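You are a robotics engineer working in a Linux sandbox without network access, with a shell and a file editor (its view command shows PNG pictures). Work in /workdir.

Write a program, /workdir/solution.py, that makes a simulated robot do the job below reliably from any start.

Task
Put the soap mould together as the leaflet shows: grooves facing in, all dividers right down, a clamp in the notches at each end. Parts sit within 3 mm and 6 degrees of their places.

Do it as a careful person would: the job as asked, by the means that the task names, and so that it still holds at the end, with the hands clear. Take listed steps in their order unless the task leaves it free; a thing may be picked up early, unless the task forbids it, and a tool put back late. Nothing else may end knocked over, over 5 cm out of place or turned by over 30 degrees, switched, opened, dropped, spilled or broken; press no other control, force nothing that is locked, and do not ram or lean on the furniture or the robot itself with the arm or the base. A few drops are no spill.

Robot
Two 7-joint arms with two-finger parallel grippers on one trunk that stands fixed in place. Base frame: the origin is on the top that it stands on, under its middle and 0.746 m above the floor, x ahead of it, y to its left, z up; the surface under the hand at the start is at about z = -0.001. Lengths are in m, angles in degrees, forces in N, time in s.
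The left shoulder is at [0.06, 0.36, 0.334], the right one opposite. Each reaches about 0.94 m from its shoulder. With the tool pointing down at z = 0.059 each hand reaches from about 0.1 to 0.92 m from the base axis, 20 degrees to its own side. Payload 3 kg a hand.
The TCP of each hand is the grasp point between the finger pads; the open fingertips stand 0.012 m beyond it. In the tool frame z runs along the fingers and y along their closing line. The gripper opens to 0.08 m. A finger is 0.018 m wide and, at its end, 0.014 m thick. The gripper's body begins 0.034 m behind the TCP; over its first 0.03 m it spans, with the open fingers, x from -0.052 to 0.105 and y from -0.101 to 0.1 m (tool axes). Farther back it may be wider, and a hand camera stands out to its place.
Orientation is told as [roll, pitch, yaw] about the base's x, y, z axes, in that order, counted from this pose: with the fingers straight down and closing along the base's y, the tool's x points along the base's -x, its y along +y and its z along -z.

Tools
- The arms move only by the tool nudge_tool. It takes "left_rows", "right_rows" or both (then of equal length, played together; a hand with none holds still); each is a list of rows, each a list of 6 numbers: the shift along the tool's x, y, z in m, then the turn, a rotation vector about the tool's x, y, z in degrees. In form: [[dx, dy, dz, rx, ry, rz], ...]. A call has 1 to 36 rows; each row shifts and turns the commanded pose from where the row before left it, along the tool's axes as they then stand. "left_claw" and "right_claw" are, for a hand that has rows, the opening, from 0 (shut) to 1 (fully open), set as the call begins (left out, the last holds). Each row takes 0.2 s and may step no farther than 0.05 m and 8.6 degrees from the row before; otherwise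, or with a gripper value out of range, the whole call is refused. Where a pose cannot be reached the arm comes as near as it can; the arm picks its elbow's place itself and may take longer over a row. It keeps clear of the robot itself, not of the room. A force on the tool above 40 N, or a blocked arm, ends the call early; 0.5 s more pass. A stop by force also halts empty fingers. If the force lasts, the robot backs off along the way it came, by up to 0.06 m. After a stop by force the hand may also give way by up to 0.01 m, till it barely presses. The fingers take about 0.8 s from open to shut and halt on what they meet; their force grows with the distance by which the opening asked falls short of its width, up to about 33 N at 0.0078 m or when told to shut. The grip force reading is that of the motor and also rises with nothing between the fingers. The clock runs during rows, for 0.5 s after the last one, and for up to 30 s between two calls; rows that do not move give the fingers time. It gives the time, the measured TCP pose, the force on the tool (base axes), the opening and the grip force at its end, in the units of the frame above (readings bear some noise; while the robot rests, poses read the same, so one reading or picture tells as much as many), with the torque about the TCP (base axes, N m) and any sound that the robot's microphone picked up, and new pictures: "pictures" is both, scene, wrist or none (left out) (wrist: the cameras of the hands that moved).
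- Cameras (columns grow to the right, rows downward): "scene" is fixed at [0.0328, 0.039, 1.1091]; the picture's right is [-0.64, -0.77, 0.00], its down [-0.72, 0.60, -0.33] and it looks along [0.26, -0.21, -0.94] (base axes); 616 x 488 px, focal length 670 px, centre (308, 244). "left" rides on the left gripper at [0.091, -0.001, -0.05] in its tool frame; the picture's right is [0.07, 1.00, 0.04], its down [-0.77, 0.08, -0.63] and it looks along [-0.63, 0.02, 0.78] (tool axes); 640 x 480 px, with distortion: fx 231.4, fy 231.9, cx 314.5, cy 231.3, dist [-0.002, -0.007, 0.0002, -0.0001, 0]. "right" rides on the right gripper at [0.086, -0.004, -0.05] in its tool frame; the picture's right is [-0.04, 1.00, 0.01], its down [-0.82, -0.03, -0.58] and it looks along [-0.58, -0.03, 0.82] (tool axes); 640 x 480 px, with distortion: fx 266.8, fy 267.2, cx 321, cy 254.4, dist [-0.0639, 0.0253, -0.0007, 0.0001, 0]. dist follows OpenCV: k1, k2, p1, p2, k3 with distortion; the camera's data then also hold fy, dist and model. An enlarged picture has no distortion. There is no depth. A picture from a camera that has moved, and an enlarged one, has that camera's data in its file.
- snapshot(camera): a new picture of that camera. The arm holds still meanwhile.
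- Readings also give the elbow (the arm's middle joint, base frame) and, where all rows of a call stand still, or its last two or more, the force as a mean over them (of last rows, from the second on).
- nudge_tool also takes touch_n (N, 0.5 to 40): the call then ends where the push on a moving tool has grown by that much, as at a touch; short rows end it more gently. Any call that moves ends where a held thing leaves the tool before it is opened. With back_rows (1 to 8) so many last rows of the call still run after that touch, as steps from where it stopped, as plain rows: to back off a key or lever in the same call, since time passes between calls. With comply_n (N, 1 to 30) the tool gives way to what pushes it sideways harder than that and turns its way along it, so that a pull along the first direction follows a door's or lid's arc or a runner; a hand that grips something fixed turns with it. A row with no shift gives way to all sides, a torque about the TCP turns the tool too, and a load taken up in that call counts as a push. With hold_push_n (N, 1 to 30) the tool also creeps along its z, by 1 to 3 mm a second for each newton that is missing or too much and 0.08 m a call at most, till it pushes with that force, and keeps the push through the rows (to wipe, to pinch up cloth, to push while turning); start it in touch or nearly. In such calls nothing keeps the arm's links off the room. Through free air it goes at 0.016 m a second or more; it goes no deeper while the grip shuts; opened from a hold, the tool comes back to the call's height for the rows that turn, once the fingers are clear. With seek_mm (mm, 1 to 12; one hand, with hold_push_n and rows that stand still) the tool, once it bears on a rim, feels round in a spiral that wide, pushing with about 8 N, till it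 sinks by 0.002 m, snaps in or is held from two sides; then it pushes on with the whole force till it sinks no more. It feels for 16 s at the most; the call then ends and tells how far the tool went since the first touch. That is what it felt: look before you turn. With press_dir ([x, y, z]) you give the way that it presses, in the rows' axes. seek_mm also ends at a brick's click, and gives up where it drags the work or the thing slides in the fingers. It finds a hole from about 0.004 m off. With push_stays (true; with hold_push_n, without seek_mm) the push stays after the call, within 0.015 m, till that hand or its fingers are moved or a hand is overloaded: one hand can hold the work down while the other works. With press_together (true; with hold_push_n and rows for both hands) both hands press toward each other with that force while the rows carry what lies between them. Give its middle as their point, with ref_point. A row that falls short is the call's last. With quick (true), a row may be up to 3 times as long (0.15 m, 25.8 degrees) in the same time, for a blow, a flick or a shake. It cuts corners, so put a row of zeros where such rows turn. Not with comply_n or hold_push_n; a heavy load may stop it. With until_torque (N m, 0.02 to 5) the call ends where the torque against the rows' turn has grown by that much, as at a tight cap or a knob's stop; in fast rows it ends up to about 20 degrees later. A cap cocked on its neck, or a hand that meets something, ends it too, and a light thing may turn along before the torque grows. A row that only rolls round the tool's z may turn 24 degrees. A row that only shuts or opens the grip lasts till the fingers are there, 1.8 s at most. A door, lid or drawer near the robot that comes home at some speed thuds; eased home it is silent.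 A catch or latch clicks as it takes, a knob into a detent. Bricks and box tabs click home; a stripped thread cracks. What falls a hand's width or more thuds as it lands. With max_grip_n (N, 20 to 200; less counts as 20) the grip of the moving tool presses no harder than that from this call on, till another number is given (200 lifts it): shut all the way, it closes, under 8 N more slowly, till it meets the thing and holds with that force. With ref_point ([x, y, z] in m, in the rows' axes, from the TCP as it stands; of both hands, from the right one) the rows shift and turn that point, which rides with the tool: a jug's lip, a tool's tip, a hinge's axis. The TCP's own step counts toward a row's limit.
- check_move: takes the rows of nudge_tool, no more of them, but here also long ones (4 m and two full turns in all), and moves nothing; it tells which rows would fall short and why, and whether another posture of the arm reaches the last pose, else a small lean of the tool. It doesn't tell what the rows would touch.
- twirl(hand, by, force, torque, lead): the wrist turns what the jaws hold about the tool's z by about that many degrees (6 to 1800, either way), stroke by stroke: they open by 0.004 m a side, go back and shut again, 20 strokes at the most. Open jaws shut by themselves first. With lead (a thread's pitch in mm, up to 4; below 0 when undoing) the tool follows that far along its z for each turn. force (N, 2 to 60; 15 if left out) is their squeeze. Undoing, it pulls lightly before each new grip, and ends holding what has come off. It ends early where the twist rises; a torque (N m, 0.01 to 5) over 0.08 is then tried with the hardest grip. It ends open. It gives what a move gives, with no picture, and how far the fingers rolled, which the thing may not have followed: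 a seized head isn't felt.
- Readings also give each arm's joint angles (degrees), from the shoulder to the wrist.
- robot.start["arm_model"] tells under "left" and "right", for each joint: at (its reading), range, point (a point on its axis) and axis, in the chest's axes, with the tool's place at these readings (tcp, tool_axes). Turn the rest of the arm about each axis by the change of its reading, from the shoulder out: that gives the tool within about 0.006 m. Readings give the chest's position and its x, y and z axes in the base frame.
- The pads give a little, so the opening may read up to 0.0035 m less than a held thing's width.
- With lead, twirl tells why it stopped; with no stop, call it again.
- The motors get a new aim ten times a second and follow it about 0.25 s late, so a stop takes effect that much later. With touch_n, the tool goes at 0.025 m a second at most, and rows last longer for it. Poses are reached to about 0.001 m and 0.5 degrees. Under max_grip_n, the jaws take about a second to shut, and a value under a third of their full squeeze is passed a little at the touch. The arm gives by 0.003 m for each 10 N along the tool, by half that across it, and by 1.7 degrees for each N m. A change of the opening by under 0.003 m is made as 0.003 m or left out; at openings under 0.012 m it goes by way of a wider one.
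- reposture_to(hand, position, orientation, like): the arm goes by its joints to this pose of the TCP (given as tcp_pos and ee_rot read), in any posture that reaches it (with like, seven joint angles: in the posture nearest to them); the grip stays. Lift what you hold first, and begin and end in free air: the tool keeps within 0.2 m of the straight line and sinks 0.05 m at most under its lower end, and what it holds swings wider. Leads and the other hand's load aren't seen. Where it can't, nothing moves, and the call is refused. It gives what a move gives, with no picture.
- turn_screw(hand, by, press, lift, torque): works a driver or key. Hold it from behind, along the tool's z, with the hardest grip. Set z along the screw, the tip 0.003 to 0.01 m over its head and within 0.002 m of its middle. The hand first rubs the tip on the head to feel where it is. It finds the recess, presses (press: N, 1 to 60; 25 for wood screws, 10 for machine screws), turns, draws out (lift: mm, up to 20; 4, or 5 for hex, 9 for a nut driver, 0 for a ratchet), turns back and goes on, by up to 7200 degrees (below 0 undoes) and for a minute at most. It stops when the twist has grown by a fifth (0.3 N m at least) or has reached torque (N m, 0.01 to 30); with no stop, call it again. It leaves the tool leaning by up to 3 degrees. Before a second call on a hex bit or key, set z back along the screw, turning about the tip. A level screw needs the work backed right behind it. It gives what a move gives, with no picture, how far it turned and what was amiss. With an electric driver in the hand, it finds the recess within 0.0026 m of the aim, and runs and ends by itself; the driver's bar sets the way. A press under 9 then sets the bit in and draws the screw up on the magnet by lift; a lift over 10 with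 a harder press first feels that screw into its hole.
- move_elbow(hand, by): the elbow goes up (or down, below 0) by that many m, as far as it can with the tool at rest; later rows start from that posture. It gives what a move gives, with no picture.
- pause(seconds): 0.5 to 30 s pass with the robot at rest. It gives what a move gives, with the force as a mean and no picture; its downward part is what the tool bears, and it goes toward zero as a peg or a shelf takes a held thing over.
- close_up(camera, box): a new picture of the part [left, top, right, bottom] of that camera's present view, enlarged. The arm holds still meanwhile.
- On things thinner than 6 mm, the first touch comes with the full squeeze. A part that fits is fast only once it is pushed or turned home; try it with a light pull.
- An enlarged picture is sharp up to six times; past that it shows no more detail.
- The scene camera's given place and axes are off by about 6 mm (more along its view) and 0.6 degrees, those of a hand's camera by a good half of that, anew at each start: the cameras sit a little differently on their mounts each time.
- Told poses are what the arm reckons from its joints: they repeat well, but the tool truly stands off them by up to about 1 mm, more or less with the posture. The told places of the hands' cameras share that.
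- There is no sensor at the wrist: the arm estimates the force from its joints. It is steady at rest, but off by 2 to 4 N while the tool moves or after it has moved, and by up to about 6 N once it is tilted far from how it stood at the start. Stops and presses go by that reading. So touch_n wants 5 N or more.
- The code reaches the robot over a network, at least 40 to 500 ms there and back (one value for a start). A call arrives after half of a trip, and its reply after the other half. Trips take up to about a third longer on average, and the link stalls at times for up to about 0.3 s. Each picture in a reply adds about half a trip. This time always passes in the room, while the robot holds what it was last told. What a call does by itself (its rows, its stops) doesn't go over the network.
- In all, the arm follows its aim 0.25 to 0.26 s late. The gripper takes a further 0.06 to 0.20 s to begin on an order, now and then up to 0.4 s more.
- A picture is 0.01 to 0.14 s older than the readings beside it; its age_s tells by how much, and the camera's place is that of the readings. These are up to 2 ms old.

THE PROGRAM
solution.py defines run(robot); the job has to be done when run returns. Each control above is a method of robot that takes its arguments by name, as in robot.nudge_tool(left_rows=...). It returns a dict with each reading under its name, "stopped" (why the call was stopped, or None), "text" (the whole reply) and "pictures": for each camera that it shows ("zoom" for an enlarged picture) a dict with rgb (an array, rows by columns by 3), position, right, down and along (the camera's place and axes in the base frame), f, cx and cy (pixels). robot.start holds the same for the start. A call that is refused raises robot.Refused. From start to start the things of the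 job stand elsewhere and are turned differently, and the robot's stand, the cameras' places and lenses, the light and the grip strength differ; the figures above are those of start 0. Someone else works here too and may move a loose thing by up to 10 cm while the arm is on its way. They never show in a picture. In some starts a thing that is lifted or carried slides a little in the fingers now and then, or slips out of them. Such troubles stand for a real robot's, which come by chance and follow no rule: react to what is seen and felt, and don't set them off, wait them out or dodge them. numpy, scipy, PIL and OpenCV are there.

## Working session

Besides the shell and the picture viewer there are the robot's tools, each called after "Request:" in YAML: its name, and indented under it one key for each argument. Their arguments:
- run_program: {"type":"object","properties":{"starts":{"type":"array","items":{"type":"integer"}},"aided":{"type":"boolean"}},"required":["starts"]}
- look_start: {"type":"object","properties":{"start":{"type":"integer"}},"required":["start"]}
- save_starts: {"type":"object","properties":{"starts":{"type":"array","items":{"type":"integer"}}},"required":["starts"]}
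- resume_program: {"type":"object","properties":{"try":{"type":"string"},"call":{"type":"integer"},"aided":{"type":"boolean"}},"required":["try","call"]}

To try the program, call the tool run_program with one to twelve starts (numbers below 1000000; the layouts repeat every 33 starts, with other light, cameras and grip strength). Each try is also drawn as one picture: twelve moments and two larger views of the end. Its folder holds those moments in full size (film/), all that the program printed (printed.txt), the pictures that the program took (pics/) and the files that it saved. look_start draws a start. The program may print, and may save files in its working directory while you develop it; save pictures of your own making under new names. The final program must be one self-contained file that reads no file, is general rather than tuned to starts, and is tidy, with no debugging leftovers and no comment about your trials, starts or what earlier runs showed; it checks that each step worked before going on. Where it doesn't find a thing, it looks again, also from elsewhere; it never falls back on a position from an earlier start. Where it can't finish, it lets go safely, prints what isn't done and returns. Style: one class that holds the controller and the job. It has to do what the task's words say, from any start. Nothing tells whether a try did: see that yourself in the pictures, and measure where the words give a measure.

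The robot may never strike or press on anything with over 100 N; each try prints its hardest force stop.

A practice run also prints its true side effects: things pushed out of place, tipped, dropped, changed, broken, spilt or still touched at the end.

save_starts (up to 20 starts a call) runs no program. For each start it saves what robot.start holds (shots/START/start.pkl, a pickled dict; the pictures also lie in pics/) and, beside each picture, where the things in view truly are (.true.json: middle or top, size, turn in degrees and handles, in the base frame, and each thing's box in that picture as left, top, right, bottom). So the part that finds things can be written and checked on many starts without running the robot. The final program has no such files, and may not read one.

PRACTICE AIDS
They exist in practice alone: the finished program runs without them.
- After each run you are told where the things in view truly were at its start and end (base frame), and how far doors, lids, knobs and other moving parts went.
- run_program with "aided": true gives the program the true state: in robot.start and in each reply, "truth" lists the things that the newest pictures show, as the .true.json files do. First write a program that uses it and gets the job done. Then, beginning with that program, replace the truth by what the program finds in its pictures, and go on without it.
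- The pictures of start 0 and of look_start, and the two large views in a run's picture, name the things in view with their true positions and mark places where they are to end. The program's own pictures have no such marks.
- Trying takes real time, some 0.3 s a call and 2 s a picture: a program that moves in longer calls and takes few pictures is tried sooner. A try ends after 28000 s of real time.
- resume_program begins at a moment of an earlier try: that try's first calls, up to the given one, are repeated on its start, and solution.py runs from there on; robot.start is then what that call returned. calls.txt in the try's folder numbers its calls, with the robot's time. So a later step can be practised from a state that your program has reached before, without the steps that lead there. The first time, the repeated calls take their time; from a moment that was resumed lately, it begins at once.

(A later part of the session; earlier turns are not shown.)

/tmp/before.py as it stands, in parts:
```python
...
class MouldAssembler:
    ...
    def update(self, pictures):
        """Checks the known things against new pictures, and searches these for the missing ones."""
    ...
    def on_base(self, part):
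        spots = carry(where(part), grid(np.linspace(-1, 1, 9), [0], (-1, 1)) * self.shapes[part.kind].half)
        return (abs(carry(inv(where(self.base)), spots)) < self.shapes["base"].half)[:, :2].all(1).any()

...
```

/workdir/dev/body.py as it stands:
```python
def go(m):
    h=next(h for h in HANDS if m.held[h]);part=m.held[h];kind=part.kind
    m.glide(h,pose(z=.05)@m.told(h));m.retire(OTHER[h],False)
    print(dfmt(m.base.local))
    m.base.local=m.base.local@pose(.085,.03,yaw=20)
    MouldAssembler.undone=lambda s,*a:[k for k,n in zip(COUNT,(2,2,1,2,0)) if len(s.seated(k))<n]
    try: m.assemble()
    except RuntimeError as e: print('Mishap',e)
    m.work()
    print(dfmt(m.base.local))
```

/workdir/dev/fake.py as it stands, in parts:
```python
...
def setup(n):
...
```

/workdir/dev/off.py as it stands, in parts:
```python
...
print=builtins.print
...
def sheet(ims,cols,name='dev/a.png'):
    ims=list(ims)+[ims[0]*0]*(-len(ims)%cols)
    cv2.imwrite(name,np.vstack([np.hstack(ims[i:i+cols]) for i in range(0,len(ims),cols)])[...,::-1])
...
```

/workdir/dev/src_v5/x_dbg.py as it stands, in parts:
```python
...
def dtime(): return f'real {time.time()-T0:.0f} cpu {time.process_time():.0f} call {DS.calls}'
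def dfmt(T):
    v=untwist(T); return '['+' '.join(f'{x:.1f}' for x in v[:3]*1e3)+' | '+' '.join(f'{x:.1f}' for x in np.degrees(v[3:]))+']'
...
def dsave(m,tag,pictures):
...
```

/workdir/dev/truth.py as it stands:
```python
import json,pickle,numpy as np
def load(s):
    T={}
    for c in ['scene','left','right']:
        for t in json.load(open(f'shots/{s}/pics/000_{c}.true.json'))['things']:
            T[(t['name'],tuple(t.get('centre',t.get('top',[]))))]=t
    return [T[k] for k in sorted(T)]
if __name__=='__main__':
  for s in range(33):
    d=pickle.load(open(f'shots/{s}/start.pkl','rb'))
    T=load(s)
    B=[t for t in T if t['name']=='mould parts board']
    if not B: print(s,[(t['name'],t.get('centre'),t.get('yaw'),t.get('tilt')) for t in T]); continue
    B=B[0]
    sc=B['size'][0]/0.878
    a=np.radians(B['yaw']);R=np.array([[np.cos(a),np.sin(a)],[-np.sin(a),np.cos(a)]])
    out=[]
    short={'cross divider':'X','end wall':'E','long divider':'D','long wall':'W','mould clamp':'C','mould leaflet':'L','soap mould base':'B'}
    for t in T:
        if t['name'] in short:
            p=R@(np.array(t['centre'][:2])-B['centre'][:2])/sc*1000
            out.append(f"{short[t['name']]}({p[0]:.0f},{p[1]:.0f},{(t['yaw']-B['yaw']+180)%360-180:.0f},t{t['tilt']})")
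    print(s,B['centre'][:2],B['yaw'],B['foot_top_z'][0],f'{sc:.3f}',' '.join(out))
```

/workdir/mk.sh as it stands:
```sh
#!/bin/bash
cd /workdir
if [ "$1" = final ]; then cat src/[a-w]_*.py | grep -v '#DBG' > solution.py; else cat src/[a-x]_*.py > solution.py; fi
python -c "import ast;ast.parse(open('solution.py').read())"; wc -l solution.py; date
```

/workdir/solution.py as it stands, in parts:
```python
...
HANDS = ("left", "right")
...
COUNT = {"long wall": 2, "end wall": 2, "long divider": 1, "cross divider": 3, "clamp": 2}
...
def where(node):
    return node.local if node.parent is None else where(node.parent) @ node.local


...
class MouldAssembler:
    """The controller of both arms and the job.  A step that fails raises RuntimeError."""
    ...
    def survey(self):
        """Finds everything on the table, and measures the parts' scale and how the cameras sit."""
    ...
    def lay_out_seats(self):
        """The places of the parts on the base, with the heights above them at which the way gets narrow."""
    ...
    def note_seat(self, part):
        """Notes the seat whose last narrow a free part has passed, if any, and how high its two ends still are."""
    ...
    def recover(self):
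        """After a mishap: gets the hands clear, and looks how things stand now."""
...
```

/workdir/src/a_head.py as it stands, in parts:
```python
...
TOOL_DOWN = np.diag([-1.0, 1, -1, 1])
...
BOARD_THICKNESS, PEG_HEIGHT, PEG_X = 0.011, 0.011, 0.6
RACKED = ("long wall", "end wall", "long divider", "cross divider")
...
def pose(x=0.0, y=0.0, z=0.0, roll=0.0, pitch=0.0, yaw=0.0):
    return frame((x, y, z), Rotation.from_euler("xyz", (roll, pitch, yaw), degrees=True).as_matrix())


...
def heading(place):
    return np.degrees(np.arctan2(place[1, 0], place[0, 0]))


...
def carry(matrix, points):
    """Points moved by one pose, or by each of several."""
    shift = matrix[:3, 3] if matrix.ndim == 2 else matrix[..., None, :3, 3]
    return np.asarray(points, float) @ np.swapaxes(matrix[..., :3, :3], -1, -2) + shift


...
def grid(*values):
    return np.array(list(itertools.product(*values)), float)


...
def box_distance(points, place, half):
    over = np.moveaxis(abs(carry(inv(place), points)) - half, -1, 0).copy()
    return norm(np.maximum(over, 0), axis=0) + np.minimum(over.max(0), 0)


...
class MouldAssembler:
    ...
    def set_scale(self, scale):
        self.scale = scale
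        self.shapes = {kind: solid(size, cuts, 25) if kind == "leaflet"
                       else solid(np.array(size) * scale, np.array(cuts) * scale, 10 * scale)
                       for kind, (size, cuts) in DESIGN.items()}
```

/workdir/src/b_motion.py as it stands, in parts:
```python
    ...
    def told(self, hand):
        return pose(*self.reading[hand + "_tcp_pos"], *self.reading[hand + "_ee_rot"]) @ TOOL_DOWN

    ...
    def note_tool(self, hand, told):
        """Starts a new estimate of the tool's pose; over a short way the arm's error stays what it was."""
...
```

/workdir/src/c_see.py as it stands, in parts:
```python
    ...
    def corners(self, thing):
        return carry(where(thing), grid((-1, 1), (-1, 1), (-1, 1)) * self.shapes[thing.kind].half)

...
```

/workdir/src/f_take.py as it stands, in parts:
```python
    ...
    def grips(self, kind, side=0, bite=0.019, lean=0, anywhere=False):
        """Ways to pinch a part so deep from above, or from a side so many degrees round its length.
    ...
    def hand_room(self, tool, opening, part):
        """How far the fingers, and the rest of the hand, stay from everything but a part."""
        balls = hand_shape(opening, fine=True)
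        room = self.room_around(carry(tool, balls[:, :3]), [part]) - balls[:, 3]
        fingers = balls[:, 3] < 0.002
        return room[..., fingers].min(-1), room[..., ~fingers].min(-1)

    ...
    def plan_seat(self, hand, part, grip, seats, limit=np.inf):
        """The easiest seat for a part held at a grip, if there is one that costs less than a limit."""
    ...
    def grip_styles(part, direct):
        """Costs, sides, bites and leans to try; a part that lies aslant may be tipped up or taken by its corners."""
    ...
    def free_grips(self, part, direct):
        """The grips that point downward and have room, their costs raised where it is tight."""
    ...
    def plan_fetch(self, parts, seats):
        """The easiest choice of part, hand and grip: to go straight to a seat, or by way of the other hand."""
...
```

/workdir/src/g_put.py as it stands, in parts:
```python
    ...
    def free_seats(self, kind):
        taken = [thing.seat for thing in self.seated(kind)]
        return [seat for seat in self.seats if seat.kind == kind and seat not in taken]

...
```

```bash
cd /workdir && grep -n "def " src/b_motion.py src/c_see.py src/d_fit.py src/e_find.py src/g_put.py | cut -c1-130; sed -n '/def survey/,/^$/p' src/e_find.py; sed -n '/def lay_out_seats/,/def free_seats/p' src/g_put.py; sed -n '/def room_around/,/^$/p' src/b_motion.py; cat dev/drop.py; cat dev/ed.py
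```

```text
src/b_motion.py:3:    def told(self, hand):
src/b_motion.py:6:    def joints(self, hand):
src/b_motion.py:9:    def opening(self, hand):
src/b_motion.py:12:    def force(self, hand):
src/b_motion.py:15:    def note_tool(self, hand, told):
src/b_motion.py:24:    def glide(self, hand, *targets, step=0.025, rest=0, opening=None, **options):
src/b_motion.py:48:    def balls(self, hand, joints):
src/b_motion.py:58:    def room_around(self, points, without=()):
src/b_motion.py:69:    def clearance(self, hand, joints, other=None):
src/b_motion.py:84:    def postures(self, hand, tool, near=None, other=PARKED, room=(0.01, 0.02)):
src/b_motion.py:95:    def posture(self, *args, **options):
src/b_motion.py:98:    def overhang(self, hand, joints):
src/b_motion.py:106:    def legs(hand, start, goal, is_free):
src/b_motion.py:117:    def route(self, hand, goal, detour):
src/b_motion.py:123:        def needed(way):
src/b_motion.py:127:        def is_free(way):
src/b_motion.py:131:        def join(a, b):
src/b_motion.py:153:    def follow(self, hand, way, halvings=3):
src/b_motion.py:178:    def resting(self, hand):
src/b_motion.py:187:    def try_travel(self, hand, goal, may_shoo=True):
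src/b_motion.py:202:    def retire(self, hand, may_shoo=True):
src/b_motion.py:205:    def travel(self, hand, goal, may_shoo=True):
src/b_motion.py:210:    def rise(self, hand, height):
src/b_motion.py:216:    def check_load(self, hand):
src/c_see.py:4:    def camera_of(picture):
src/c_see.py:8:    def shoot(self, hand, boxes):
src/c_see.py:16:    def sweep(self, hand, shift=0.0):
src/c_see.py:25:    def corners(self, thing):
src/c_see.py:28:    def box_around(self, hand, points, pad):
src/c_see.py:42:    def take_vantage(self, hand, points, azimuth, elevation, distance, beside=None, blind=0.5):
src/d_fit.py:3:    def camera(self, picture):
src/d_fit.py:6:    def project(self, picture, places, points):
src/d_fit.py:15:    def hidden(self, points, eye, hands, things):
src/d_fit.py:31:    def trace(self, picture, thing, columns, covariance):
src/d_fit.py:87:    def pool(traces):
src/d_fit.py:93:    def agreement(trace, shift, widen=1.0):
src/d_fit.py:97:    def settle(self, trace, rows, step, prior):
src/d_fit.py:109:    def match(self, trace, rows, count=160):
src/d_fit.py:135:    def fit(self, pictures, things, calibrate=False, cameras=True):
src/d_fit.py:144:        def advance(step):
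src/d_fit.py:151:        def judge(thing, trace, step):
src/d_fit.py:182:    def choose(self, pictures, things, places):
src/e_find.py:4:    def analyse(picture):
src/e_find.py:26:    def lines(self, pictures, tolerance):
src/e_find.py:39:        def votes(mates, backing):
src/e_find.py:67:    def rate(self, kind, places, pictures, count):
src/e_find.py:91:    def guesses(self, kind, lines, pictures, upright):
src/e_find.py:111:    def rank(self, kind, places, pictures):
src/e_find.py:122:    def overlap(self, thing, other):
src/e_find.py:127:    def find(self, pictures, wanted, upright=True, tolerance=0.0015):
src/e_find.py:155:    def missing(self):
src/e_find.py:158:    def find_large(self, kind, pictures, calibrate):
src/e_find.py:166:        def try_at(place):
src/e_find.py:181:    def survey(self):
src/e_find.py:217:    def note_racks(self):
src/g_put.py:3:    def lay_out_seats(self):
src/g_put.py:19:    def seated(self, kind):
src/g_put.py:22:    def mould(self):
src/g_put.py:25:    def mould_fits(self, least=0.35):
src/g_put.py:29:    def free_seats(self, kind):
src/g_put.py:33:    def offsets(self, part, goal):
src/g_put.py:38:    def note_seat(self, part):
src/g_put.py:49:    def aim(self, kind, way, deep):
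src/g_put.py:55:        def mouth(mate, height):
src/g_put.py:67:    def regain(self, part):
src/g_put.py:80:    def measure(self, part):
src/g_put.py:103:    def steer(self, hand, *places, **options):
src/g_put.py:108:    def entry(self, kind, end, lead, hook):
src/g_put.py:116:    def watch(self, hand, spots, bearing, beside):
src/g_put.py:122:    def insert(self, hand, plan):
src/g_put.py:167:    def press(self, part):
    def survey(self):
        """Finds everything on the table, and measures the parts' scale and how the cameras sit."""
        self.table = 0.26
        for hand in HANDS:
            self.glide(hand, pose(z=max(0.0, 0.38 - self.told(hand)[2, 3])) @ self.told(hand), opening=FULL_OPENING)
        pictures = []
        for shift in (0, 0.04, -0.04):
            self.table = 0.26
            for hand in HANDS:
                self.retire(OTHER[hand])
                pictures += self.sweep(hand, shift)
            self.table = -0.005
            self.base = self.find_large("base", pictures, True)
            leaflet = self.find_large("leaflet", pictures, False)
            if self.base and leaflet:
                break
        else:
            raise RuntimeError("the base or the leaflet is not to be seen")
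        self.things = [self.base, leaflet]
        self.bench = pose(*leaflet.local[:2, 3], yaw=skew(heading(leaflet.local)))
        self.table = self.base.local[2, 3] - self.shapes["base"].half[2] - BOARD_THICKNESS
        self.find(pictures, self.missing())
        for hand in HANDS[::-1]:
            for azimuth, elevation in ((180, 45), (95, 45), (30, 75), (-100, 70)):
                if self.take_vantage(hand, self.corners(self.base), azimuth * SIDE[hand], elevation, 0.27):
                    pictures += self.shoot(hand, [self.box_around(hand, self.corners(self.base), 0.02)])
        for _ in range(2):
            self.fit(pictures, [thing for thing in self.things if thing is not leaflet], calibrate=True)
        dbg('scale', self.scale, *[(untwist(inv(self.told_mount[h]) @ self.mount[h].local) * 1e3).round(1) for h in HANDS])  #DBG
        dsave(self, 'survey', pictures)  #DBG
        for upright in (True, False):
            if any(self.missing().values()):
                self.find(pictures, self.missing(), upright)
        self.note_racks()
        for thing in self.things: dbg('  ', thing.kind, round(thing.quality, 2), dtruth(self, thing))  #DBG

    def lay_out_seats(self):
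        """The places of the parts on the base, with the heights above them at which the way gets narrow."""
        for kind, foot, narrows, spots in (
                ("long wall", -SLOT_DEPTH, [SLOT_DEPTH], [(0, -SLOT_Y, 0), (0, SLOT_Y, 180)]),
                ("end wall", 0, [RIM], [(-END_X, 0, -90), (END_X, 0, 90)]),
                ("long divider", 0, [RIM], [(0, 0, 0)]),
                ("cross divider", 0, [RIM, SLIT], [(x, 0, 90) for x in (-CROSS_X, 0, CROSS_X)]),
                ("clamp", RIM - NOTCH_DEPTH - CLAMP_LEG, [CLAMP_LEG, NOTCH_DEPTH],
                 [(-CLAMP_X, 0, 90), (CLAMP_X, 0, 90)])):
            height = DESIGN["base"][0][2] / 2 + foot + DESIGN[kind][0][2] / 2
            for x, y, yaw in spots:
                place = pose(*np.array([x, y, height]) * self.scale * MM, yaw=yaw)
                ways = [place] if "wall" in kind else [place, place @ pose(yaw=180)]
                self.seats.append(Record(key=object(), kind=kind, ways=ways, failures=0,
                                         narrows=np.array(narrows) * self.scale * MM))

    def seated(self, kind):
        return [thing for thing in self.things if thing.seat and thing.kind == kind]

    def mould(self):
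        return [self.base] + [thing for thing in self.things if thing.seat]

    def mould_fits(self, least=0.35):
        """Whether the last pictures showed the base and the parts in it where they are taken to be."""
        return sum(thing.seen * (thing.quality - least) for thing in self.mould()) >= 0

    def free_seats(self, kind):
    def room_around(self, points, without=()):
        """Distance of points from the table, its far end, the camera pole and all known things."""
        room = np.minimum(points[..., 2] - self.table, TABLE_END - carry(inv(self.bench), points)[..., 0])
        for middle, half in CAMERA_POLE:
            room = np.minimum(room, box_distance(points, frame(middle), half))
        for thing in self.things:
            if thing not in without and thing not in self.held.values():
                half, place = self.shapes[thing.kind].half, where(thing)
                room = np.minimum(room, box_distance(points, place, half))
        return room

def go(m):
    h=next(h for h in HANDS if m.held[h]);part=m.held[h];kind=part.kind;N={'clamp':'mould clamp'}.get(kind,kind)
    m.glide(h,pose(z=.05)@m.told(h));m.retire(OTHER[h],False)
    B=where(m.base);rel=inv(B)@where(part)
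    m.steer(h,B@pose(*DROP[:3],yaw=heading(rel)+DROP[3],roll=DROP[4]));m.glide(h,rest=1,opening=.07)
    m.held[h]=None;m.forget(part);m.glide(h,pose(z=.08)@m.told(h));print('DROPPED',B[:3,3],heading(B),truth_of(m,[N],h))
    u=MouldAssembler.undone;K=list(COUNT);MouldAssembler.undone=lambda *a:[k for k in u(*a) if K.index(k)<=K.index(kind)]
    m.work()
def sub(f,a,b):
    f='/workdir/src/'+f;s=open(f).read();assert s.count(a)==1,(f,a,s.count(a));open(f,'w').write(s.replace(a,b))
def rep(f,name,text):
    """replace method `name` by text"""
    import re
    f='/workdir/src/'+f;s=open(f).read();a=s.index(f'    def {name}(')
    g=re.search(r'\n\n(    def |    @|    # ---|\ndef )',s[a:]);b=a+g.start()+1 if g else len(s.rstrip('\n'))+1
    open(f,'w').write(s[:a]+text.lstrip('\n')+s[b+(not text):])
```

```bash
cd /workdir && cat > dev/fresh.py <<'E'
"""python dev/fresh.py body.py : debug build that surveys anew on a resumed try, then go(m)"""
import sys,subprocess
subprocess.run(['./mk.sh'])
open('solution.py','a').write('''
def truth_of(m,names,h='right'):
    return [(np.round(np.array(x['centre'])*1e3).tolist(),x['yaw'],x['tilt']) for x in m.robot.snapshot(camera=h)['truth'] if x['name'] in names]
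def run(robot):
    DS.file=open('dbg.txt','w')
    r=Spy(robot);r.start=dict(robot.start,pictures={h:r.snapshot(camera=h)['pictures'][h] for h in HANDS})
    m=DS.m=MouldAssembler(r)
    try:
        m.survey();m.lay_out_seats();go(m)
    except Exception: print(traceback.format_exc()[-1500:])
    print('END',dtime())
'''+open(sys.argv[1]).read())
E
cat > /tmp/go.py <<'E'
def go(m):
    for t in m.things:
        if t.kind in COUNT: m.note_seat(t)
    m.leads=[np.array([.305,-.133,0])]
    m.recover()
    dsave(m,'state',[])
    for t in m.things: print(t.kind,bool(getattr(t,'seat',None)),dfmt(where(t)))
    print(truth_of(m,['end wall']))
E
python dev/fresh.py /tmp/go.py
```

```text
1751 solution.py
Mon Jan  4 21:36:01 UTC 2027
```

Request:
resume_program:
  try: "043_start1020"
  call: 241
  aided: true

```text
start 1020: the program ran to its end; ended at 649 s after 110 calls; force stops 0; side effects: none; picture: runs/044_start1020/film.png
truly, at the start (base frame, m): soap mould base middle [0.305, 0.041, 0.011], turned -83.0 degrees; long wall middle [0.287, 0.35, 0.026], turned 104.0 degrees; end wall middle [0.3, -0.124, 0.022], turned 6.0 degrees; mould clamp middle [0.322, -0.321, 0.015], turned 85.0 degrees; long wall middle [0.231, 0.341, 0.026], turned -84.0 degrees; end wall middle [0.304, -0.162, 0.022], turned -174.0 degrees; mould clamp middle [0.339, -0.419, 0.01], turned -168.0 degrees; long divider middle [0.327, 0.332, 0.026], turned -79.0 degrees; cross divider middle [0.307, -0.197, 0.026], turned 6.0 degrees; cross divider middle [0.311, -0.231, 0.026], turned 6.0 degrees; cross divider middle [0.314, -0.265, 0.026], turned 6.0 degrees; mould leaflet middle [0.54, 0.078, 0.124], turned -84.0 degrees; carboy pump middle [0.927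, 0.083, 0.253], slid to -0.0 (shut 0.0, open 0.03); rechargeable lantern middle [0.928, -0.473, 0.22], turned -48.0 degrees
truly, at the end (base frame, m): soap mould base middle [0.304, 0.046, 0.011], turned -83.0 degrees; long wall middle [0.24, 0.039, 0.037], turned -83.0 degrees; end wall middle [0.316, -0.046, 0.041], turned 7.0 degrees; mould clamp middle [0.321, -0.316, 0.015], turned 85.0 degrees; long wall middle [0.368, 0.054, 0.037], turned 97.0 degrees; end wall middle [0.305, -0.133, 0.018], turned 177.0 degrees; mould clamp middle [0.339, -0.416, 0.01], turned -168.0 degrees; long divider middle [0.326, 0.337, 0.026], turned -79.0 degrees; cross divider middle [0.306, -0.191, 0.026], turned 6.0 degrees; cross divider middle [0.31, -0.225, 0.026], turned 6.0 degrees; cross divider middle [0.314, -0.259, 0.026], turned 6.0 degrees; mould parts board middle [0.308, 0.059, 0.002], turned -84.0 degrees; mould leaflet middle [0.54, 0.078, 0.124], turned -84.0 degrees
truly, parts that move: carboy pump slides from 0 (shut) to 30 (open) mm: -0 at the start, -0 to -0 on the way, -0 at the end
```

```bash
cd /workdir && tail -16 runs/044_start1020/dbg.txt | cut -c1-200; ls runs/044_start1020; ls dev; cat dev/fake.py | head -60; sed -n '/def postures/,/def posture(/p;/def clearance/,/def postures/p;/def balls/,/def room_around/p' src/b_motion.py
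```

```text
update 2 6 base:61/469 long w:72/392 long w:74/316 cross :77/231 cross :81/269 long d:71/2 cross :79/240 clamp:71/160 clamp:64/24 end wa:79/170 end wa:79/306
update 3 6 base:69/570 long w:78/636 long w:79/546 cross :59/20 long d:66/39 cross :85/2 end wa:85/190 end wa:84/176
base False [303.6 46.4 10.8 | -0.1 -0.3 97.0]
leaflet False [517.4 75.0 125.9 | 21.8 24.4 93.7]
long wall True [367.9 54.3 36.3 | -0.2 -0.3 97.0]
long wall True [240.3 39.3 36.3 | -0.1 0.2 -83.0]
cross divider False [314.1 -258.5 25.7 | -8.7 -0.5 6.2]
cross divider False [306.6 -190.5 25.5 | -8.7 -0.5 6.3]
long divider False [325.6 337.7 26.5 | 0.3 0.2 101.3]
cross divider False [310.9 -224.4 25.7 | -8.6 -0.5 6.2]
clamp False [321.8 -316.3 14.2 | 0.2 3.1 175.1]
clamp False [339.6 -415.7 8.9 | 3.5 2.7 -77.9]
end wall True [315.8 -45.4 40.0 | -0.6 -0.0 6.5]
end wall False [305.6 -132.6 17.0 | 3.4 125.8 125.6]
[([316.0, -46.0, 41.0], 7.0, 0), ([305.0, -133.0, 18.0], 177.0, 90)]
END real 692 cpu 44 call 110
calls.txt
d001_survey.pkl
d002_update.pkl
d003_update.pkl
d004_state.pkl
dbg.txt
film
film.png
pics
printed.txt
solution.py
a.png
b.png
base.py
body.py
c.png
chk.py
dims.py
drop.py
ed.py
fake.py
fresh.py
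hist.py
kin.py
lite.py
lm.py
m0.png
m1.png
m2.png
mont.py
o1.txt
o2.txt
off.py
ov
prof.py
q.py
ref.py
res.py
sheet.py
solution_v5.py
src_v1
src_v2
src_v3
src_v4
src_v5
sum.py
t1.py
t2.py
t3.py
t4.py
t5.py
t6.py
t7.py
truth.py
v.py
exec(open('dev/off.py').read())
DS.save=False
VERB='-v' in sys.argv
LOG=[]
def dbg(*a,**k):
    if VERB: print(*a,**k)
    if a and a[0] in('FETCH',): LOG.append(f'{a[1][0]}{a[1].split()[-1][0]}:{a[2][0]}{a[3]}')
    if a and a[0] in('HANDOVER','PRESS'): LOG.append(a[0])
class Fake:
    class Refused(Exception): pass
    def __init__(s,n):
        s.start=pickle.load(open(f'shots/{n}/start.pkl','rb'));s.q={h:PARKED.copy() for h in HANDS};s.w={h:.08 for h in HANDS};s.m=None;s.minroom=[1,1]
    def rd(s):
        r={'stopped':None,'text':'','clock':0}
        for h in HANDS:
            T=arm_shape(h,s.q[h])[0][0]
            r.update({h+'_tcp_pos':T[:3,3],h+'_ee_rot':Rotation.from_matrix((T@TOOL_DOWN)[:3,:3]).as_euler('xyz',degrees=True),h+'_joint angles':s.q[h],h+'_gripper_width':s.w[h],h+'_grasp_force':0,h+'_ft_force':[0,0,0]})
        return r
    def nudge_tool(s,**k):
        for h in HANDS:
            if h+'_claw' in k: s.w[h]=k[h+'_claw']*.08 or s.next_w
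            T=arm_shape(h,s.q[h])[0][0]
            for row in k.get(h+'_rows',[]):
                if not any(row): continue
                T=T@twist(np.r_[row[:3],np.radians(row[3:])]);J=adjust_arm(h,s.q[h],T)
                if not len(J) or abs(J-s.q[h]).max(1).min()>30: LOG.append('SHORT'*(LOG[-1] not in('SHORT','')));dbg('SHORT',h,s.q[h].round(),T[:3,3].round(3),len(J));break
                s.q[h]=J[norm(J-s.q[h],axis=1).argmin()]
        return s.rd()
    def reposture_to(s,hand,position,orientation,like):
        s.q[hand]=np.array(like);return s.rd()
def setup(n):
    r=Fake(n);m=MouldAssembler(r);m.reading=r.rd();T=load(n);TT=truths(T)
    b=[t for t in T if t['name']=='soap mould base'][0];m.set_scale(b['size'][0]/.29)
    for h in HANDS: m.note_tool(h,m.told(h))
    def survey():
        m.things=[link(P,kind=k,seat=None,failures=0,presses=0) for k,P in TT]
        m.base=[t for t in m.things if t.kind=='base'][0];m.table=m.base.local[2,3]-m.shapes['base'].half[2]-BOARD_THICKNESS
        L=[t for t in m.things if t.kind=="leaflet"][0];m.bench=pose(*L.local[:2,3],yaw=skew(heading(L.local)));m.note_racks()
        for k in COUNT:
            while m.missing()[k]: m.things.append(link(pose(.4,.45,.04),kind=k,seat=None,failures=0,presses=0))
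    def fit(pictures,things,**k):
        for t in things: t.quality=.8;t.seen=100;t.evidence=40
    g=m.grasp
    def grasp(hand,part,grip): r.next_w=grip.width;g(hand,part,grip);r.next_w=0
    p=m.press
    def press(part): p(part);part.local=part.way
    w=m.watch
    def watch(hand,spots,*a):
        w(hand,spots,*a);C=where(m.tool[hand])@m.mount[hand].local
        hid=m.hidden(spots,C[:3,3],[(where(m.tool[h]),m.opening(h)) for h in HANDS],[t for t in m.things if t.kind=='leaflet']).sum()
        LOG.append(f'w{norm(C[:3,3]-spots.mean(0))*100:.0f}'+'!'*hid)
    m.survey=survey;m.fit=fit;m.shoot=lambda h,b:[0];m.grasp=grasp;m.press=press;m.watch=watch
    return m,r
COUNT0=dict(COUNT)
if __name__=='__main__':
  for n in [int(a) for a in sys.argv[1:] if a!='-v']:
    t=time.time();m,r=setup(n);LOG.clear();MOST_MISHAPS=2
    import io,contextlib
    o=io.StringIO()
    with contextlib.redirect_stdout(sys.stdout if VERB else o): m.work()
    def balls(self, hand, joints):
        """Centres and radii of the balls of an arm, its hand and its load."""
        tools, centres, radii = arm_shape(hand, joints)
        extra, load = hand_shape(self.opening(hand)), self.held[hand]
        if load:
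            half = self.shapes[load.kind].half - 0.006
            points = grid(np.linspace(-half[0], half[0], int(half[0] / 0.01) + 2), [0], [-half[2], 0, half[2]])
            extra = np.r_[extra, np.c_[carry(load.local, points), np.full(len(points), 0.012)]]
        return np.concatenate([centres, carry(tools, extra[:, :3])], 1), np.r_[radii, extra[:, 3]]

    def room_around(self, points, without=()):
    def clearance(self, hand, joints, other=None):
        """For each posture, how far the arm stays from the room, and from itself and the other arm.

        The other arm is taken where it is, or in each of the given postures.
        """
        centres, radii = self.balls(hand, joints)
        room = (self.room_around(centres[:, 5:]) - radii[5:]).min(1)
        own = np.minimum(*[(norm(centres[:, far:, None] - centres[:, None, :near], axis=-1)
                            - radii[far:, None] - radii[:near]).min((1, 2)) for far, near in ((10, 6), (16, 7))])
        theirs, sizes = self.balls(OTHER[hand], self.joints(OTHER[hand]) if other is None else other)
        for each in theirs:
            apart = norm(centres[:, 5:, None] - each, axis=-1) - radii[5:, None] - sizes
            own = np.minimum(own, apart.min((1, 2)))
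        return np.c_[room, own]

    def postures(self, hand, tool, near=None, other=PARKED, room=(0.01, 0.02)):
    def postures(self, hand, tool, near=None, other=PARKED, room=(0.01, 0.02)):
        """Some postures with enough clearance for a tool pose, the easiest first; or the nearest to a given one."""
        if near is None:
            joints = solve_arm(hand, tool)
            cost = (abs(joints[:, 2]) + 0.3 * abs(joints[:, 4]) + 0.1 * abs(joints[:, 0])
                    - 6 * np.minimum(joint_room(joints), 14))
            joints = joints[np.argsort(cost)[[i * (i + 1) for i in range(10) if i * (i + 1) < len(cost)]]]
        else:
            joints = adjust_arm(hand, near, tool)
        return joints[(self.clearance(hand, joints, other) >= room).all(1)] if len(joints) else joints

    def posture(self, *args, **options):
```

```bash
cd /workdir && cat dev/off.py | cut -c1-220 | head -50; cp runs/044_start1020/d004_state.pkl dev/state1020.pkl; cat > dev/lie.py <<'E'
import sys
sys.argv=sys.argv[:1]+[a for a in sys.argv[1:]]
_name=__name__;__name__='x'
exec(open('dev/fake.py').read());__name__=_name
def state(f='dev/state1020.pkl'):
    m,r=setup(0);st,_=pickle.load(open(f,'rb'));st.pop('truth');st.pop('reading');vars(m).update(st);m.set_scale(m.scale)
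    for h in HANDS: m.note_tool(h,m.told(h))
    return m,r
if __name__=='__main__':
    m,r=state();part=[t for t in m.things if t.kind=='end wall' and not t.seat][0]
    print(m.table,m.scale,m.corners(part)[:,2].round(4))
    for cost,*style in m.grip_styles(part,False):
        rows=[]
        for g in m.grips(part.kind,*style,True):
            tool=where(part)@g.start
            if tool[2,2]>-.55: continue
            f,rest=m.hand_room(tool,g.opening,part);rows.append((min(f+.0025,rest-.002),f,rest,dfmt(g.tool)))
        rows.sort(reverse=True)
        print(style,[(round(f*1e3,1),round(x*1e3,1),d) for _,f,x,d in rows[:4]])
    print(len(list(m.free_grips(part,False))))
    p=m.plan_fetch([part],m.free_seats(part.kind));print(p and (p.cost,p.hand,dfmt(p.grip.tool),dfmt(where(part)@p.grip.tool@TOOL_DOWN)))
E
export OPENBLAS_NUM_THREADS=1; time python dev/lie.py
```

```text
import sys,pickle,glob,time
sys.path.insert(0,'dev')
from truth import load
exec(''.join(open(f).read() for f in sorted(glob.glob('src/[a-x]_*.py'))))
print=builtins.print
np.set_printoptions(precision=2,suppress=True,linewidth=170)
NAME={'soap mould base':'base','mould clamp':'clamp','mould leaflet':'leaflet'}
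def truths(T):
    out=[]
    for t in T:
        k=NAME.get(t['name'],t['name'])
        if k in DESIGN:
            P=pose(*t['centre'],yaw=t['yaw']+90*(k=='clamp'),roll=180*(t['tilt']>170))
            if k=='leaflet': P=P@pose(0,-0.02,0.002,roll=-30)
            out.append((k,P))
    return out
def terr(k,P,TT):
    c=[Q for kk,Q in TT if kk==k]
    if not c: return 'none'
    Q=min(c,key=lambda Q:norm(Q[:3,3]-P[:3,3]));v=untwist(inv(Q)@P)
    return f'{(v[:3]*1e3).round(1)} {np.degrees(v[3:]).round(1)}'
def survey(d):
    D=pickle.load(open(d+'/survey.pkl','rb'))
    m=MouldAssembler(Record(start=D['start']))
    tools={};P=[]
    for p in D['P']:
        told=p.pop('told');t=tools.setdefault(told.tobytes(),link(told.copy(),told=told,slack=m.tool['left'].slack))
        P.append(Record(tool=t,**p))
    return m,P,truths(load(int(d.split('start')[-1])%33))
def overlay(m,p,things,k=1):
    im=cv2.resize(p.rgb,None,fx=k,fy=k,interpolation=cv2.INTER_CUBIC)
    for t in things:
        tr=m.trace(p,t,{},np.zeros((1,1)))
        if not tr: continue
        sh=m.shapes[t.kind];ag=m.agreement(tr,0*tr.blur,1.3).max(1)
        e=np.dstack([x.reshape(2,-1) for x in m.project(p,where(t),np.r_[sh.middle-sh.arm*.5,sh.middle+sh.arm*.5])[:2]])[:,tr.piece]
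        for a,b,g in zip(*((e+.5)*k-.5),ag): cv2.line(im,np.int32(a*16),np.int32(b*16),(255*(1-g),255*g,0),1,cv2.LINE_AA,4)
    return im[::-1,::-1]
def sheet(ims,cols,name='dev/a.png'):
    ims=list(ims)+[ims[0]*0]*(-len(ims)%cols)
    cv2.imwrite(name,np.vstack([np.hstack(ims[i:i+cols]) for i in range(0,len(ims),cols)])[...,::-1])
def plotlines(L,name='dev/b.png'):
    im=np.zeros((600,1500,3),np.uint8)
    for l in L:
        c=cv2.applyColorMap(np.uint8([[np.clip((l[:,2].mean()+.01)/.09*255,0,255)]]),cv2.COLORMAP_JET)[0,0]
        a,b=np.int32(np.c_[750-l[:,1]*1e3,700-l[:,0]*1e3]*16);cv2.line(im,a,b,c.tolist(),1,cv2.LINE_AA,4)
    cv2.imwrite(name,im)
def state(f):
    st,P=pickle.load(open(glob.glob(f)[0],'rb'))
    m=MouldAssembler.__new__(MouldAssembler);vars(m).update(st);m.set_scale(m.scale)
-0.010528450292276443 0.9490892192822438 [0.01 0.01 0.02 0.02 0.01 0.01 0.02 0.02]
[0, 0.019, 0] []
[0, 0.012, 0] []
[90, 0.019, 0] []
[180, 0.019, 0] []
[180, 0.012, 0] []
[270, 0.019, 0] [(np.float64(-2.4), np.float64(-1.4), '[-40.6 8.3 -0.0 | 89.8 7.9 7.9]'), (np.float64(-2.4), np.float64(-1.4), '[-40.6 8.3 -0.0 | -10.7 122.0 -122.0]'), (np.float64(-1.9), np.float64(-1.4), '[-30.4 8.3 -0.0 | 89.8 7.9 7.9]'), (np.float64(-1.9), np.float64(-1.4), '[-30.4 8.3 -0.0 | -10.7 122.0 -122.0]')]
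0
None
real	0m1.696s
user	0m1.463s
sys	0m0.088s
```

```bash
cd /workdir && sed -n '/def note_racks/,$p' src/e_find.py; cat > dev/cover.py <<'E'
"""share of random rest poses of a dropped part for which a fetch is planned"""
_n=__name__;__name__='x'
exec(open('dev/lie.py').read());__name__=_n
from scipy.optimize import minimize
def surface(half,step=.004):
    ax=[np.linspace(-h,h,max(2,int(2*h/step)+1)) for h in half];G=grid(*ax)
    return G[(abs(abs(G)-half)<1e-9).any(1)]
def scene(n,stage,rng,over):
    m,r=setup(n);m.survey();m.lay_out_seats();board=m.table+BOARD_THICKNESS
    pegs=[where(t)@pose(e*PEG_X*m.shapes[t.kind].half[0],s*(m.shapes[t.kind].half[1]+.004),-m.shapes[t.kind].half[2]+.0055) for t in m.things if t.kind in RACKED for e in(-1,1) for s in(-1,1)]
    for i,seat in enumerate(m.seats):
        part=min((t for t in m.things if t.kind==seat.kind and not t.seat),key=lambda t:norm(where(t)[:3,3]-where(m.base)[:3,3]))
        if i==stage: break
        part.parent,part.local,part.seat,part.way,part.high=m.base,seat.ways[0],seat,seat.ways[0],np.zeros(2)
    H=np.full((900,1800),board)
    def stamp(P):
        I=np.clip(np.round(P[:,:2]*1e3+(0,900)).astype(int),0,(899,1799));np.maximum.at(H,tuple(I.T),P[:,2])
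    for t in m.things:
        if t is not part and t.kind!='leaflet': stamp(carry(where(t),surface(m.shapes[t.kind].half,.0007) if t.kind!='base' else grid(np.arange(-1,1,.004),np.arange(-1,1,.006),[1])*m.shapes['base'].half) if t.kind=='base' else carry(where(t),grid(np.linspace(-1,1,400),np.linspace(-1,1,24),[-1,1])*m.shapes[t.kind].half))
    for p in pegs: stamp(carry(p,grid(np.linspace(-.006,.006,20),np.linspace(-.003,.003,10),[.0055])))
    S=surface(m.shapes[part.kind].half,.0025);home=where(part)
    if over: xy=carry(where(m.base),rng.normal(size=3)*(.07,.05,0))[:2];yaw=heading(where(m.base)@seat.ways[0])+rng.normal()*25
    else: xy=carry(home,rng.normal(size=3)*(.015,.022,0))[:2];yaw=heading(home)+rng.normal()*10
    def z(a):
        P=carry(pose(*(xy+a[2:4]*1e-3),0,a[0],a[1],yaw+a[4]),S);I=np.clip(np.round(P[:,:2]*1e3+(0,900)).astype(int),0,(899,1799))
        return (H[tuple(I.T)]-P[:,2]).max()
    a=np.array([rng.choice([-1,1])*rng.uniform(30,100),0,0,0,0]);best=z(a)
    for i in range(700):
        d=rng.normal(size=5)*(4,1.5,1,1,1)*rng.choice([1,.3,.1]);v=z(a+d)
        if v<best-0.15e-3*norm(d[2:]): a,best=a+d,v
    part.local=pose(*(xy+a[2:4]*1e-3),best,a[0],a[1],yaw+a[4])
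    return m,part,a
if __name__=='__main__':
    over=sys.argv[1]=='over';bad=[];N=0;out={}
    for k in range(int(sys.argv[2]),int(sys.argv[3])):
        rng=np.random.default_rng(k);m,part,a=scene(k%33,k%8,rng,over)
        out[k]=({x:v for x,v in vars(m).items() if x not in('robot','shapes','reading','lens')},part)
        t=time.time();p=m.plan_fetch([part],m.free_seats(part.kind));N+=1
        if not p: bad.append(k);print(k,part.kind,a[:2].round(),'z',round((where(part)[2,3]-m.table)*1e3),'grips',len(list(m.free_grips(part,False))),round(time.time()-t,1),flush=True)
    print(len(bad),'of',N)
    pickle.dump({k:out[k] for k in bad},open(f'/tmp/bad_{sys.argv[1]}.pkl','wb'));pickle.dump(out,open(f'/tmp/all_{sys.argv[1]}.pkl','wb'))
E
export OPENBLAS_NUM_THREADS=1; (timeout 560 python dev/cover.py rack 0 120 > /tmp/c1.txt 2>&1 &) ; timeout 560 python dev/cover.py over 200 300 > /tmp/c2.txt 2>&1; sleep 5; cat /tmp/c1.txt /tmp/c2.txt
```

```text
    def note_racks(self):
        """Notes how the racks run and where their pegs should be, going by the parts that stand in them."""
        racked = [thing for thing in self.things if thing.kind in RACKED and thing.local[2, 2] > 0.95]
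        headings = np.array([heading(thing.local) for thing in racked])
        self.rack_heading = min(headings, key=lambda angle: abs(skew(headings - angle)).sum(), default=0)
        for thing, end in itertools.product(racked, (-1, 1)):
            half = self.shapes[thing.kind].half
            self.snags.append((thing.local @ frame(half * (PEG_X * end, 0, -1)), (0.009, half[1] + 0.007, PEG_HEIGHT)))

0 long wall [-90.   0.] z 29 grips 0 0.7
8 long wall [105.  -0.] z 25 grips 0 1.3
18 end wall [50. -3.] z 34 grips 0 3.6
24 long wall [-90.   0.] z 28 grips 0 0.8
31 cross divider [-90.   0.] z 25 grips 0 0.8
34 end wall [-170.   -0.] z 31 grips 0 2.2
40 long wall [-72.  -1.] z 26 grips 0 1.3
42 end wall [-121.    0.] z 32 grips 0 2.1
50 end wall [90. -0.] z 27 grips 0 0.8
56 long wall [-90.   0.] z 28 grips 0 0.7
58 end wall [54.  3.] z 35 grips 0 3.2
66 end wall [35. -1.] z 42 grips 2 2.6
74 end wall [-90.   0.] z 27 grips 0 0.8
82 end wall [69.  0.] z 23 grips 0 1.2
87 cross divider [-70.  -2.] z 24 grips 0 1.5
98 end wall [40.  5.] z 40 grips 0 3.0
104 long wall [90.  0.] z 29 grips 0 0.7
106 end wall [-59.  -0.] z 30 grips 0 2.2
112 long wall [-65.  -0.] z 33 grips 0 2.0
114 end wall [101.  -2.] z 31 grips 0 1.5
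115 end wall [-90.  -0.] z 28 grips 0 0.6
21 of 120
Traceback (most recent call last):
  File "/workdir/dev/cover.py", line 41, in <module>
    pickle.dump({k:out[k] for k in bad},open(f'/tmp/bad_{sys.argv[1]}.pkl','wb'));pickle.dump(out,open(f'/tmp/all_{sys.argv[1]}.pkl','wb'))
    ~~~~~~~~~~~^^^^^^^^^^^^^^^^^^^^^^^^^^^^^^^^^^^^^^^^^^^^^^^^^^^^^^^^^^^^^^^^^^
AttributeError: Can't get local object 'setup.<locals>.survey'
209 long wall [90.  0.] z 37 grips 0 0.7
235 end wall [-90.   0.] z 16 grips 19 0.8
248 long wall [70.  4.] z 35 grips 0 1.1
249 long wall [-73.   2.] z 27 grips 0 1.2
271 cross divider [-37.  -0.] z 31 grips 0 3.0
292 long divider [119.   0.] z 24 grips 0 1.9
6 of 100
Traceback (most recent call last):
  File "/workdir/dev/cover.py", line 41, in <module>
    pickle.dump({k:out[k] for k in bad},open(f'/tmp/bad_{sys.argv[1]}.pkl','wb'));pickle.dump(out,open(f'/tmp/all_{sys.argv[1]}.pkl','wb'))
    ~~~~~~~~~~~^^^^^^^^^^^^^^^^^^^^^^^^^^^^^^^^^^^^^^^^^^^^^^^^^^^^^^^^^^^^^^^^^^
AttributeError: Can't get local object 'setup.<locals>.survey'
```

```bash
cd /workdir && sed -i "s/if x not in('robot','shapes','reading','lens')}/if x not in('robot','shapes','reading','lens') and not callable(v)}/" dev/cover.py
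export OPENBLAS_NUM_THREADS=1; (timeout 570 python dev/cover.py rack 0 240 > /tmp/c1.txt 2>&1 &) ; timeout 570 python dev/cover.py over 300 460 > /tmp/c2.txt 2>&1; while pgrep -f "cover.py rack" >/dev/null; do sleep 3; done; tail -1 /tmp/c1.txt; cat /tmp/c2.txt
```

```text
36 of 240
324 long divider [-90.   0.] z 12 grips 0 0.9
337 long wall [90. -0.] z 36 grips 0 0.8
374 cross divider [-90.   0.] z 24 grips 0 0.8
417 long wall [-28.   0.] z 55 grips 0 2.2
450 end wall [-62.   0.] z 25 grips 0 2.0
5 of 160
```

```bash
cd /workdir && cp /tmp/bad_rack.pkl /tmp/bad_over.pkl /tmp/all_rack.pkl /tmp/all_over.pkl dev/ && cat > dev/why.py <<'E'
_n=__name__;__name__='x'
exec(open('dev/lie.py').read());__name__=_n
def cases(*files):
    m,r=setup(0)
    for f in files:
        for k,(st,part) in pickle.load(open(f'dev/{f}.pkl','rb')).items():
            vars(m).update(st);m.set_scale(m.scale);yield k,m,part
def cut(m,part,size=200):
    """cross sections through the part at three places and a plan view"""
    im=np.zeros((size,size*2,3),np.uint8)+255;P=where(part);F=pose(*P[:2,3],m.table,yaw=heading(P))
    u=np.arange(size)
    for x,dy in((-.8,0),(.8,100)):
        G=carry(F,grid([x*m.shapes[part.kind].half[0]],(u-100)*1e-3,(95-u[:100])*1e-3))
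        for t in m.things:
            k=(box_distance(G,where(t),m.shapes[t.kind].half)<.0003).reshape(size,100).T
            im[dy:dy+100,:size][k]=(0,0,255) if t is part else (90,90,90)
        im[dy+84,:size]=0
    for z in (.02,.03,.045):
      G=carry(F,grid((u-100)*1.6e-3,(u-100)*1.6e-3,[z]))
      for t in m.things:
        if t is not part: im[:,size:][(box_distance(G,where(t),m.shapes[t.kind].half)<.0008).reshape(size,size)]=255-z*4500
    C=carry(inv(F),m.corners(part))[:,1::-1]/1.6e-3+(300,100);cv2.polylines(im,[cv2.convexHull(np.int32(C))],True,(0,0,255))
    im[-1]=im[:,-1]=(255,0,0);return im
if __name__=='__main__':
    ims=[]
    for k,m,part in cases('bad_rack','bad_over'):
        if len(sys.argv)>1 and str(k) not in sys.argv: continue
        im=cut(m,part);cv2.putText(im,f'{k} {part.kind}',(3,12),0,.45,(0,100,0));ims.append(cv2.resize(im,None,fx=.75,fy=.75,interpolation=cv2.INTER_AREA)[...,::-1])
    sheet(ims,5)
E
export OPENBLAS_NUM_THREADS=1; python dev/why.py
```

```text
(no output)
```

View /workdir/dev/a.png

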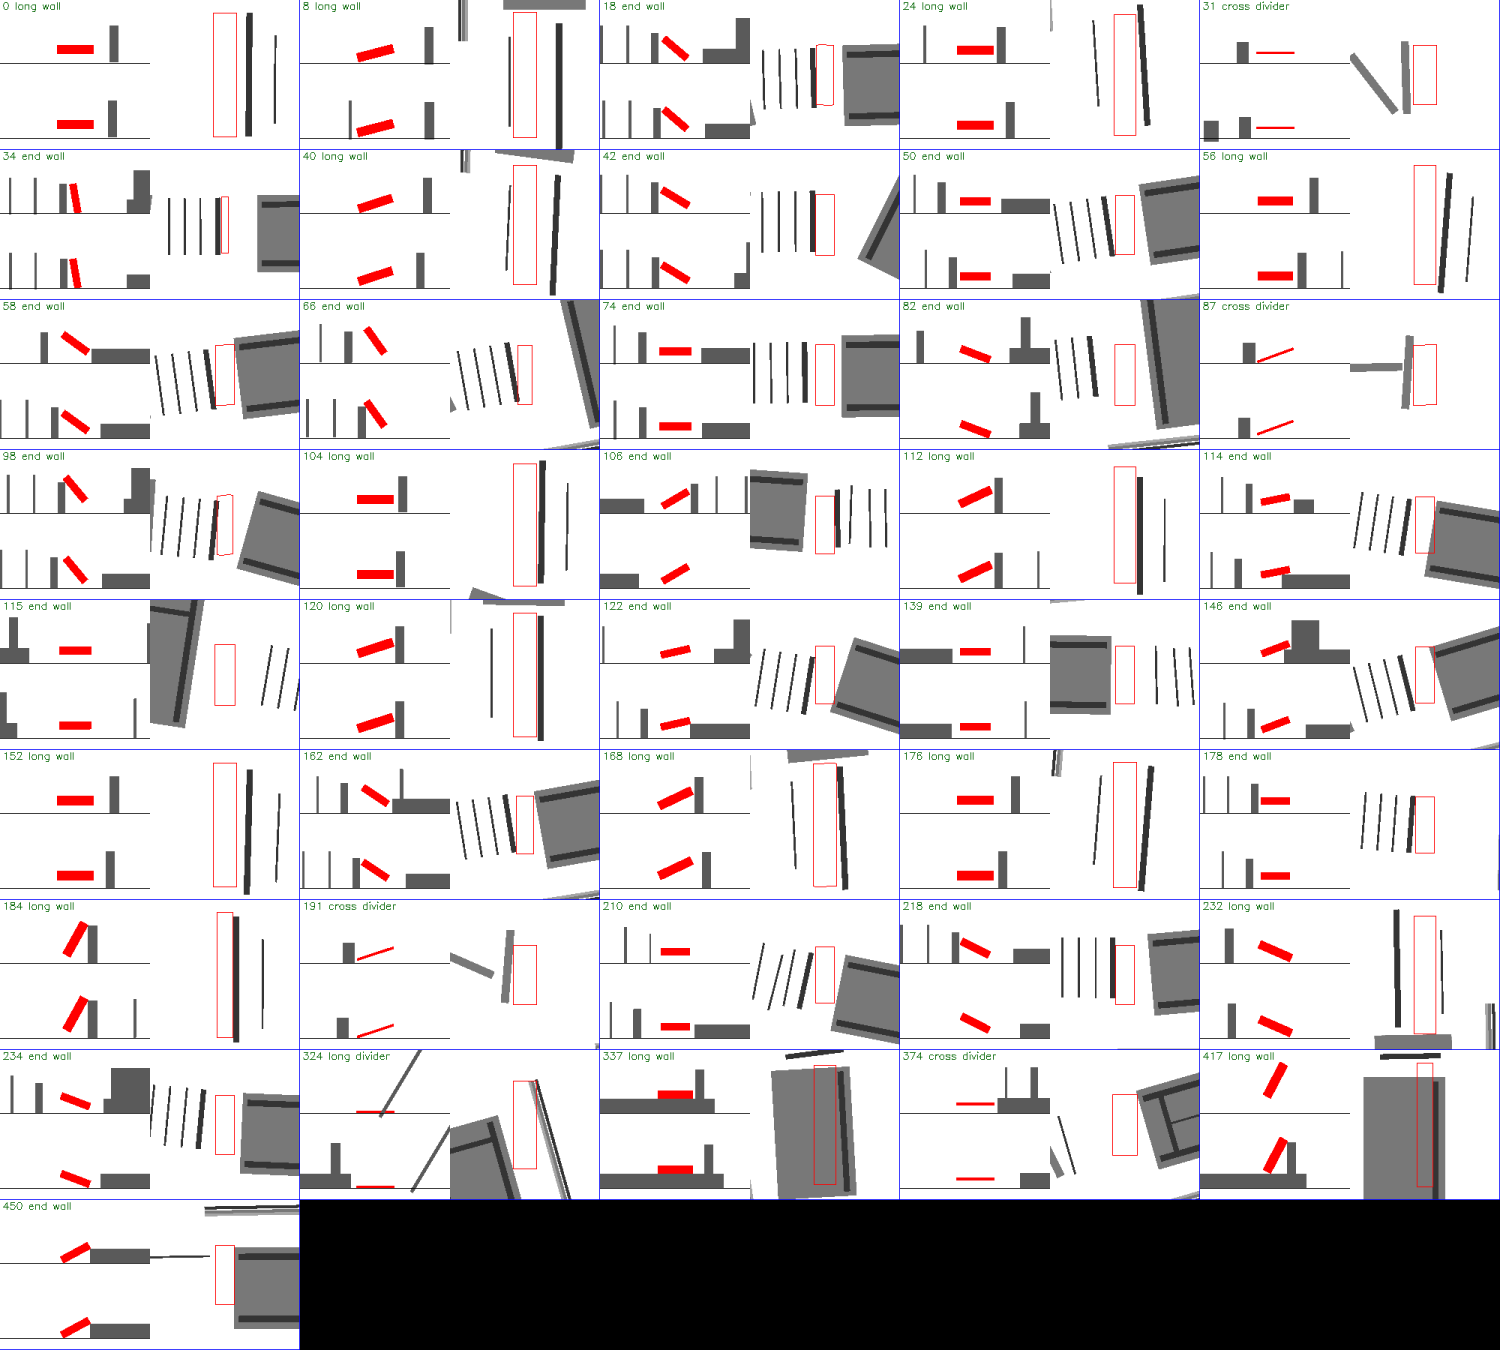

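```bash
cd /workdir && cat > dev/seq.py <<'E'
_m=__name__;__name__='x'
exec(open('dev/why.py').read());__name__=_m
def sequence(m,part):
    while True:
        loose=[t for t in m.things if t.kind==part.kind and not t.seat];seats=m.free_seats(part.kind)
        on=[t for t in loose if m.on_base(t)]
        p=m.plan_fetch(on or loose,seats) or (on and len(on)<len(loose) and m.plan_fetch(loose,seats))
        if not p: return None
        if p.part is part: return p
        b=m.plan_seat(p.hand,p.part,p.grip.tool,seats);seat=b.seat if b else seats[0];t=p.part
        t.parent,t.local,t.seat,t.way,t.high=m.base,seat.ways[0],seat,seat.ways[0],np.zeros(2)
def dump(m,part): return pickle.loads(pickle.dumps(({x:v for x,v in vars(m).items() if x not in('robot','shapes','reading','lens') and not callable(v)},part)))
if __name__=='__main__':
    ims=[];out={};n=0
    for k,m,part in cases(*sys.argv[2:]):
        n+=1
        if sequence(m,part): continue
        out[k]=dump(m,part)
        im=cut(m,part);cv2.putText(im,f'{k} {part.kind}',(3,12),0,.45,(0,100,0));ims.append(cv2.resize(im,None,fx=.75,fy=.75,interpolation=cv2.INTER_AREA)[...,::-1])
    print(len(out),'of',n,list(out));pickle.dump(out,open(f'dev/{sys.argv[1]}.pkl','wb'))
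    if ims: sheet(ims,5,f'dev/{sys.argv[1]}.png')
E
export OPENBLAS_NUM_THREADS=1; (python dev/seq.py left_over bad_over > /tmp/s2.txt 2>&1 &); time python dev/seq.py left_rack all_rack; cat /tmp/s2.txt
```

```text
Still running in the background as job /tmp/bash_jobs.1000/986160319809 (pid 10425).
```

View /workdir/dev/left_rack.png

```text
The path /workdir/dev/left_rack.png does not exist. Please provide a valid path.
```

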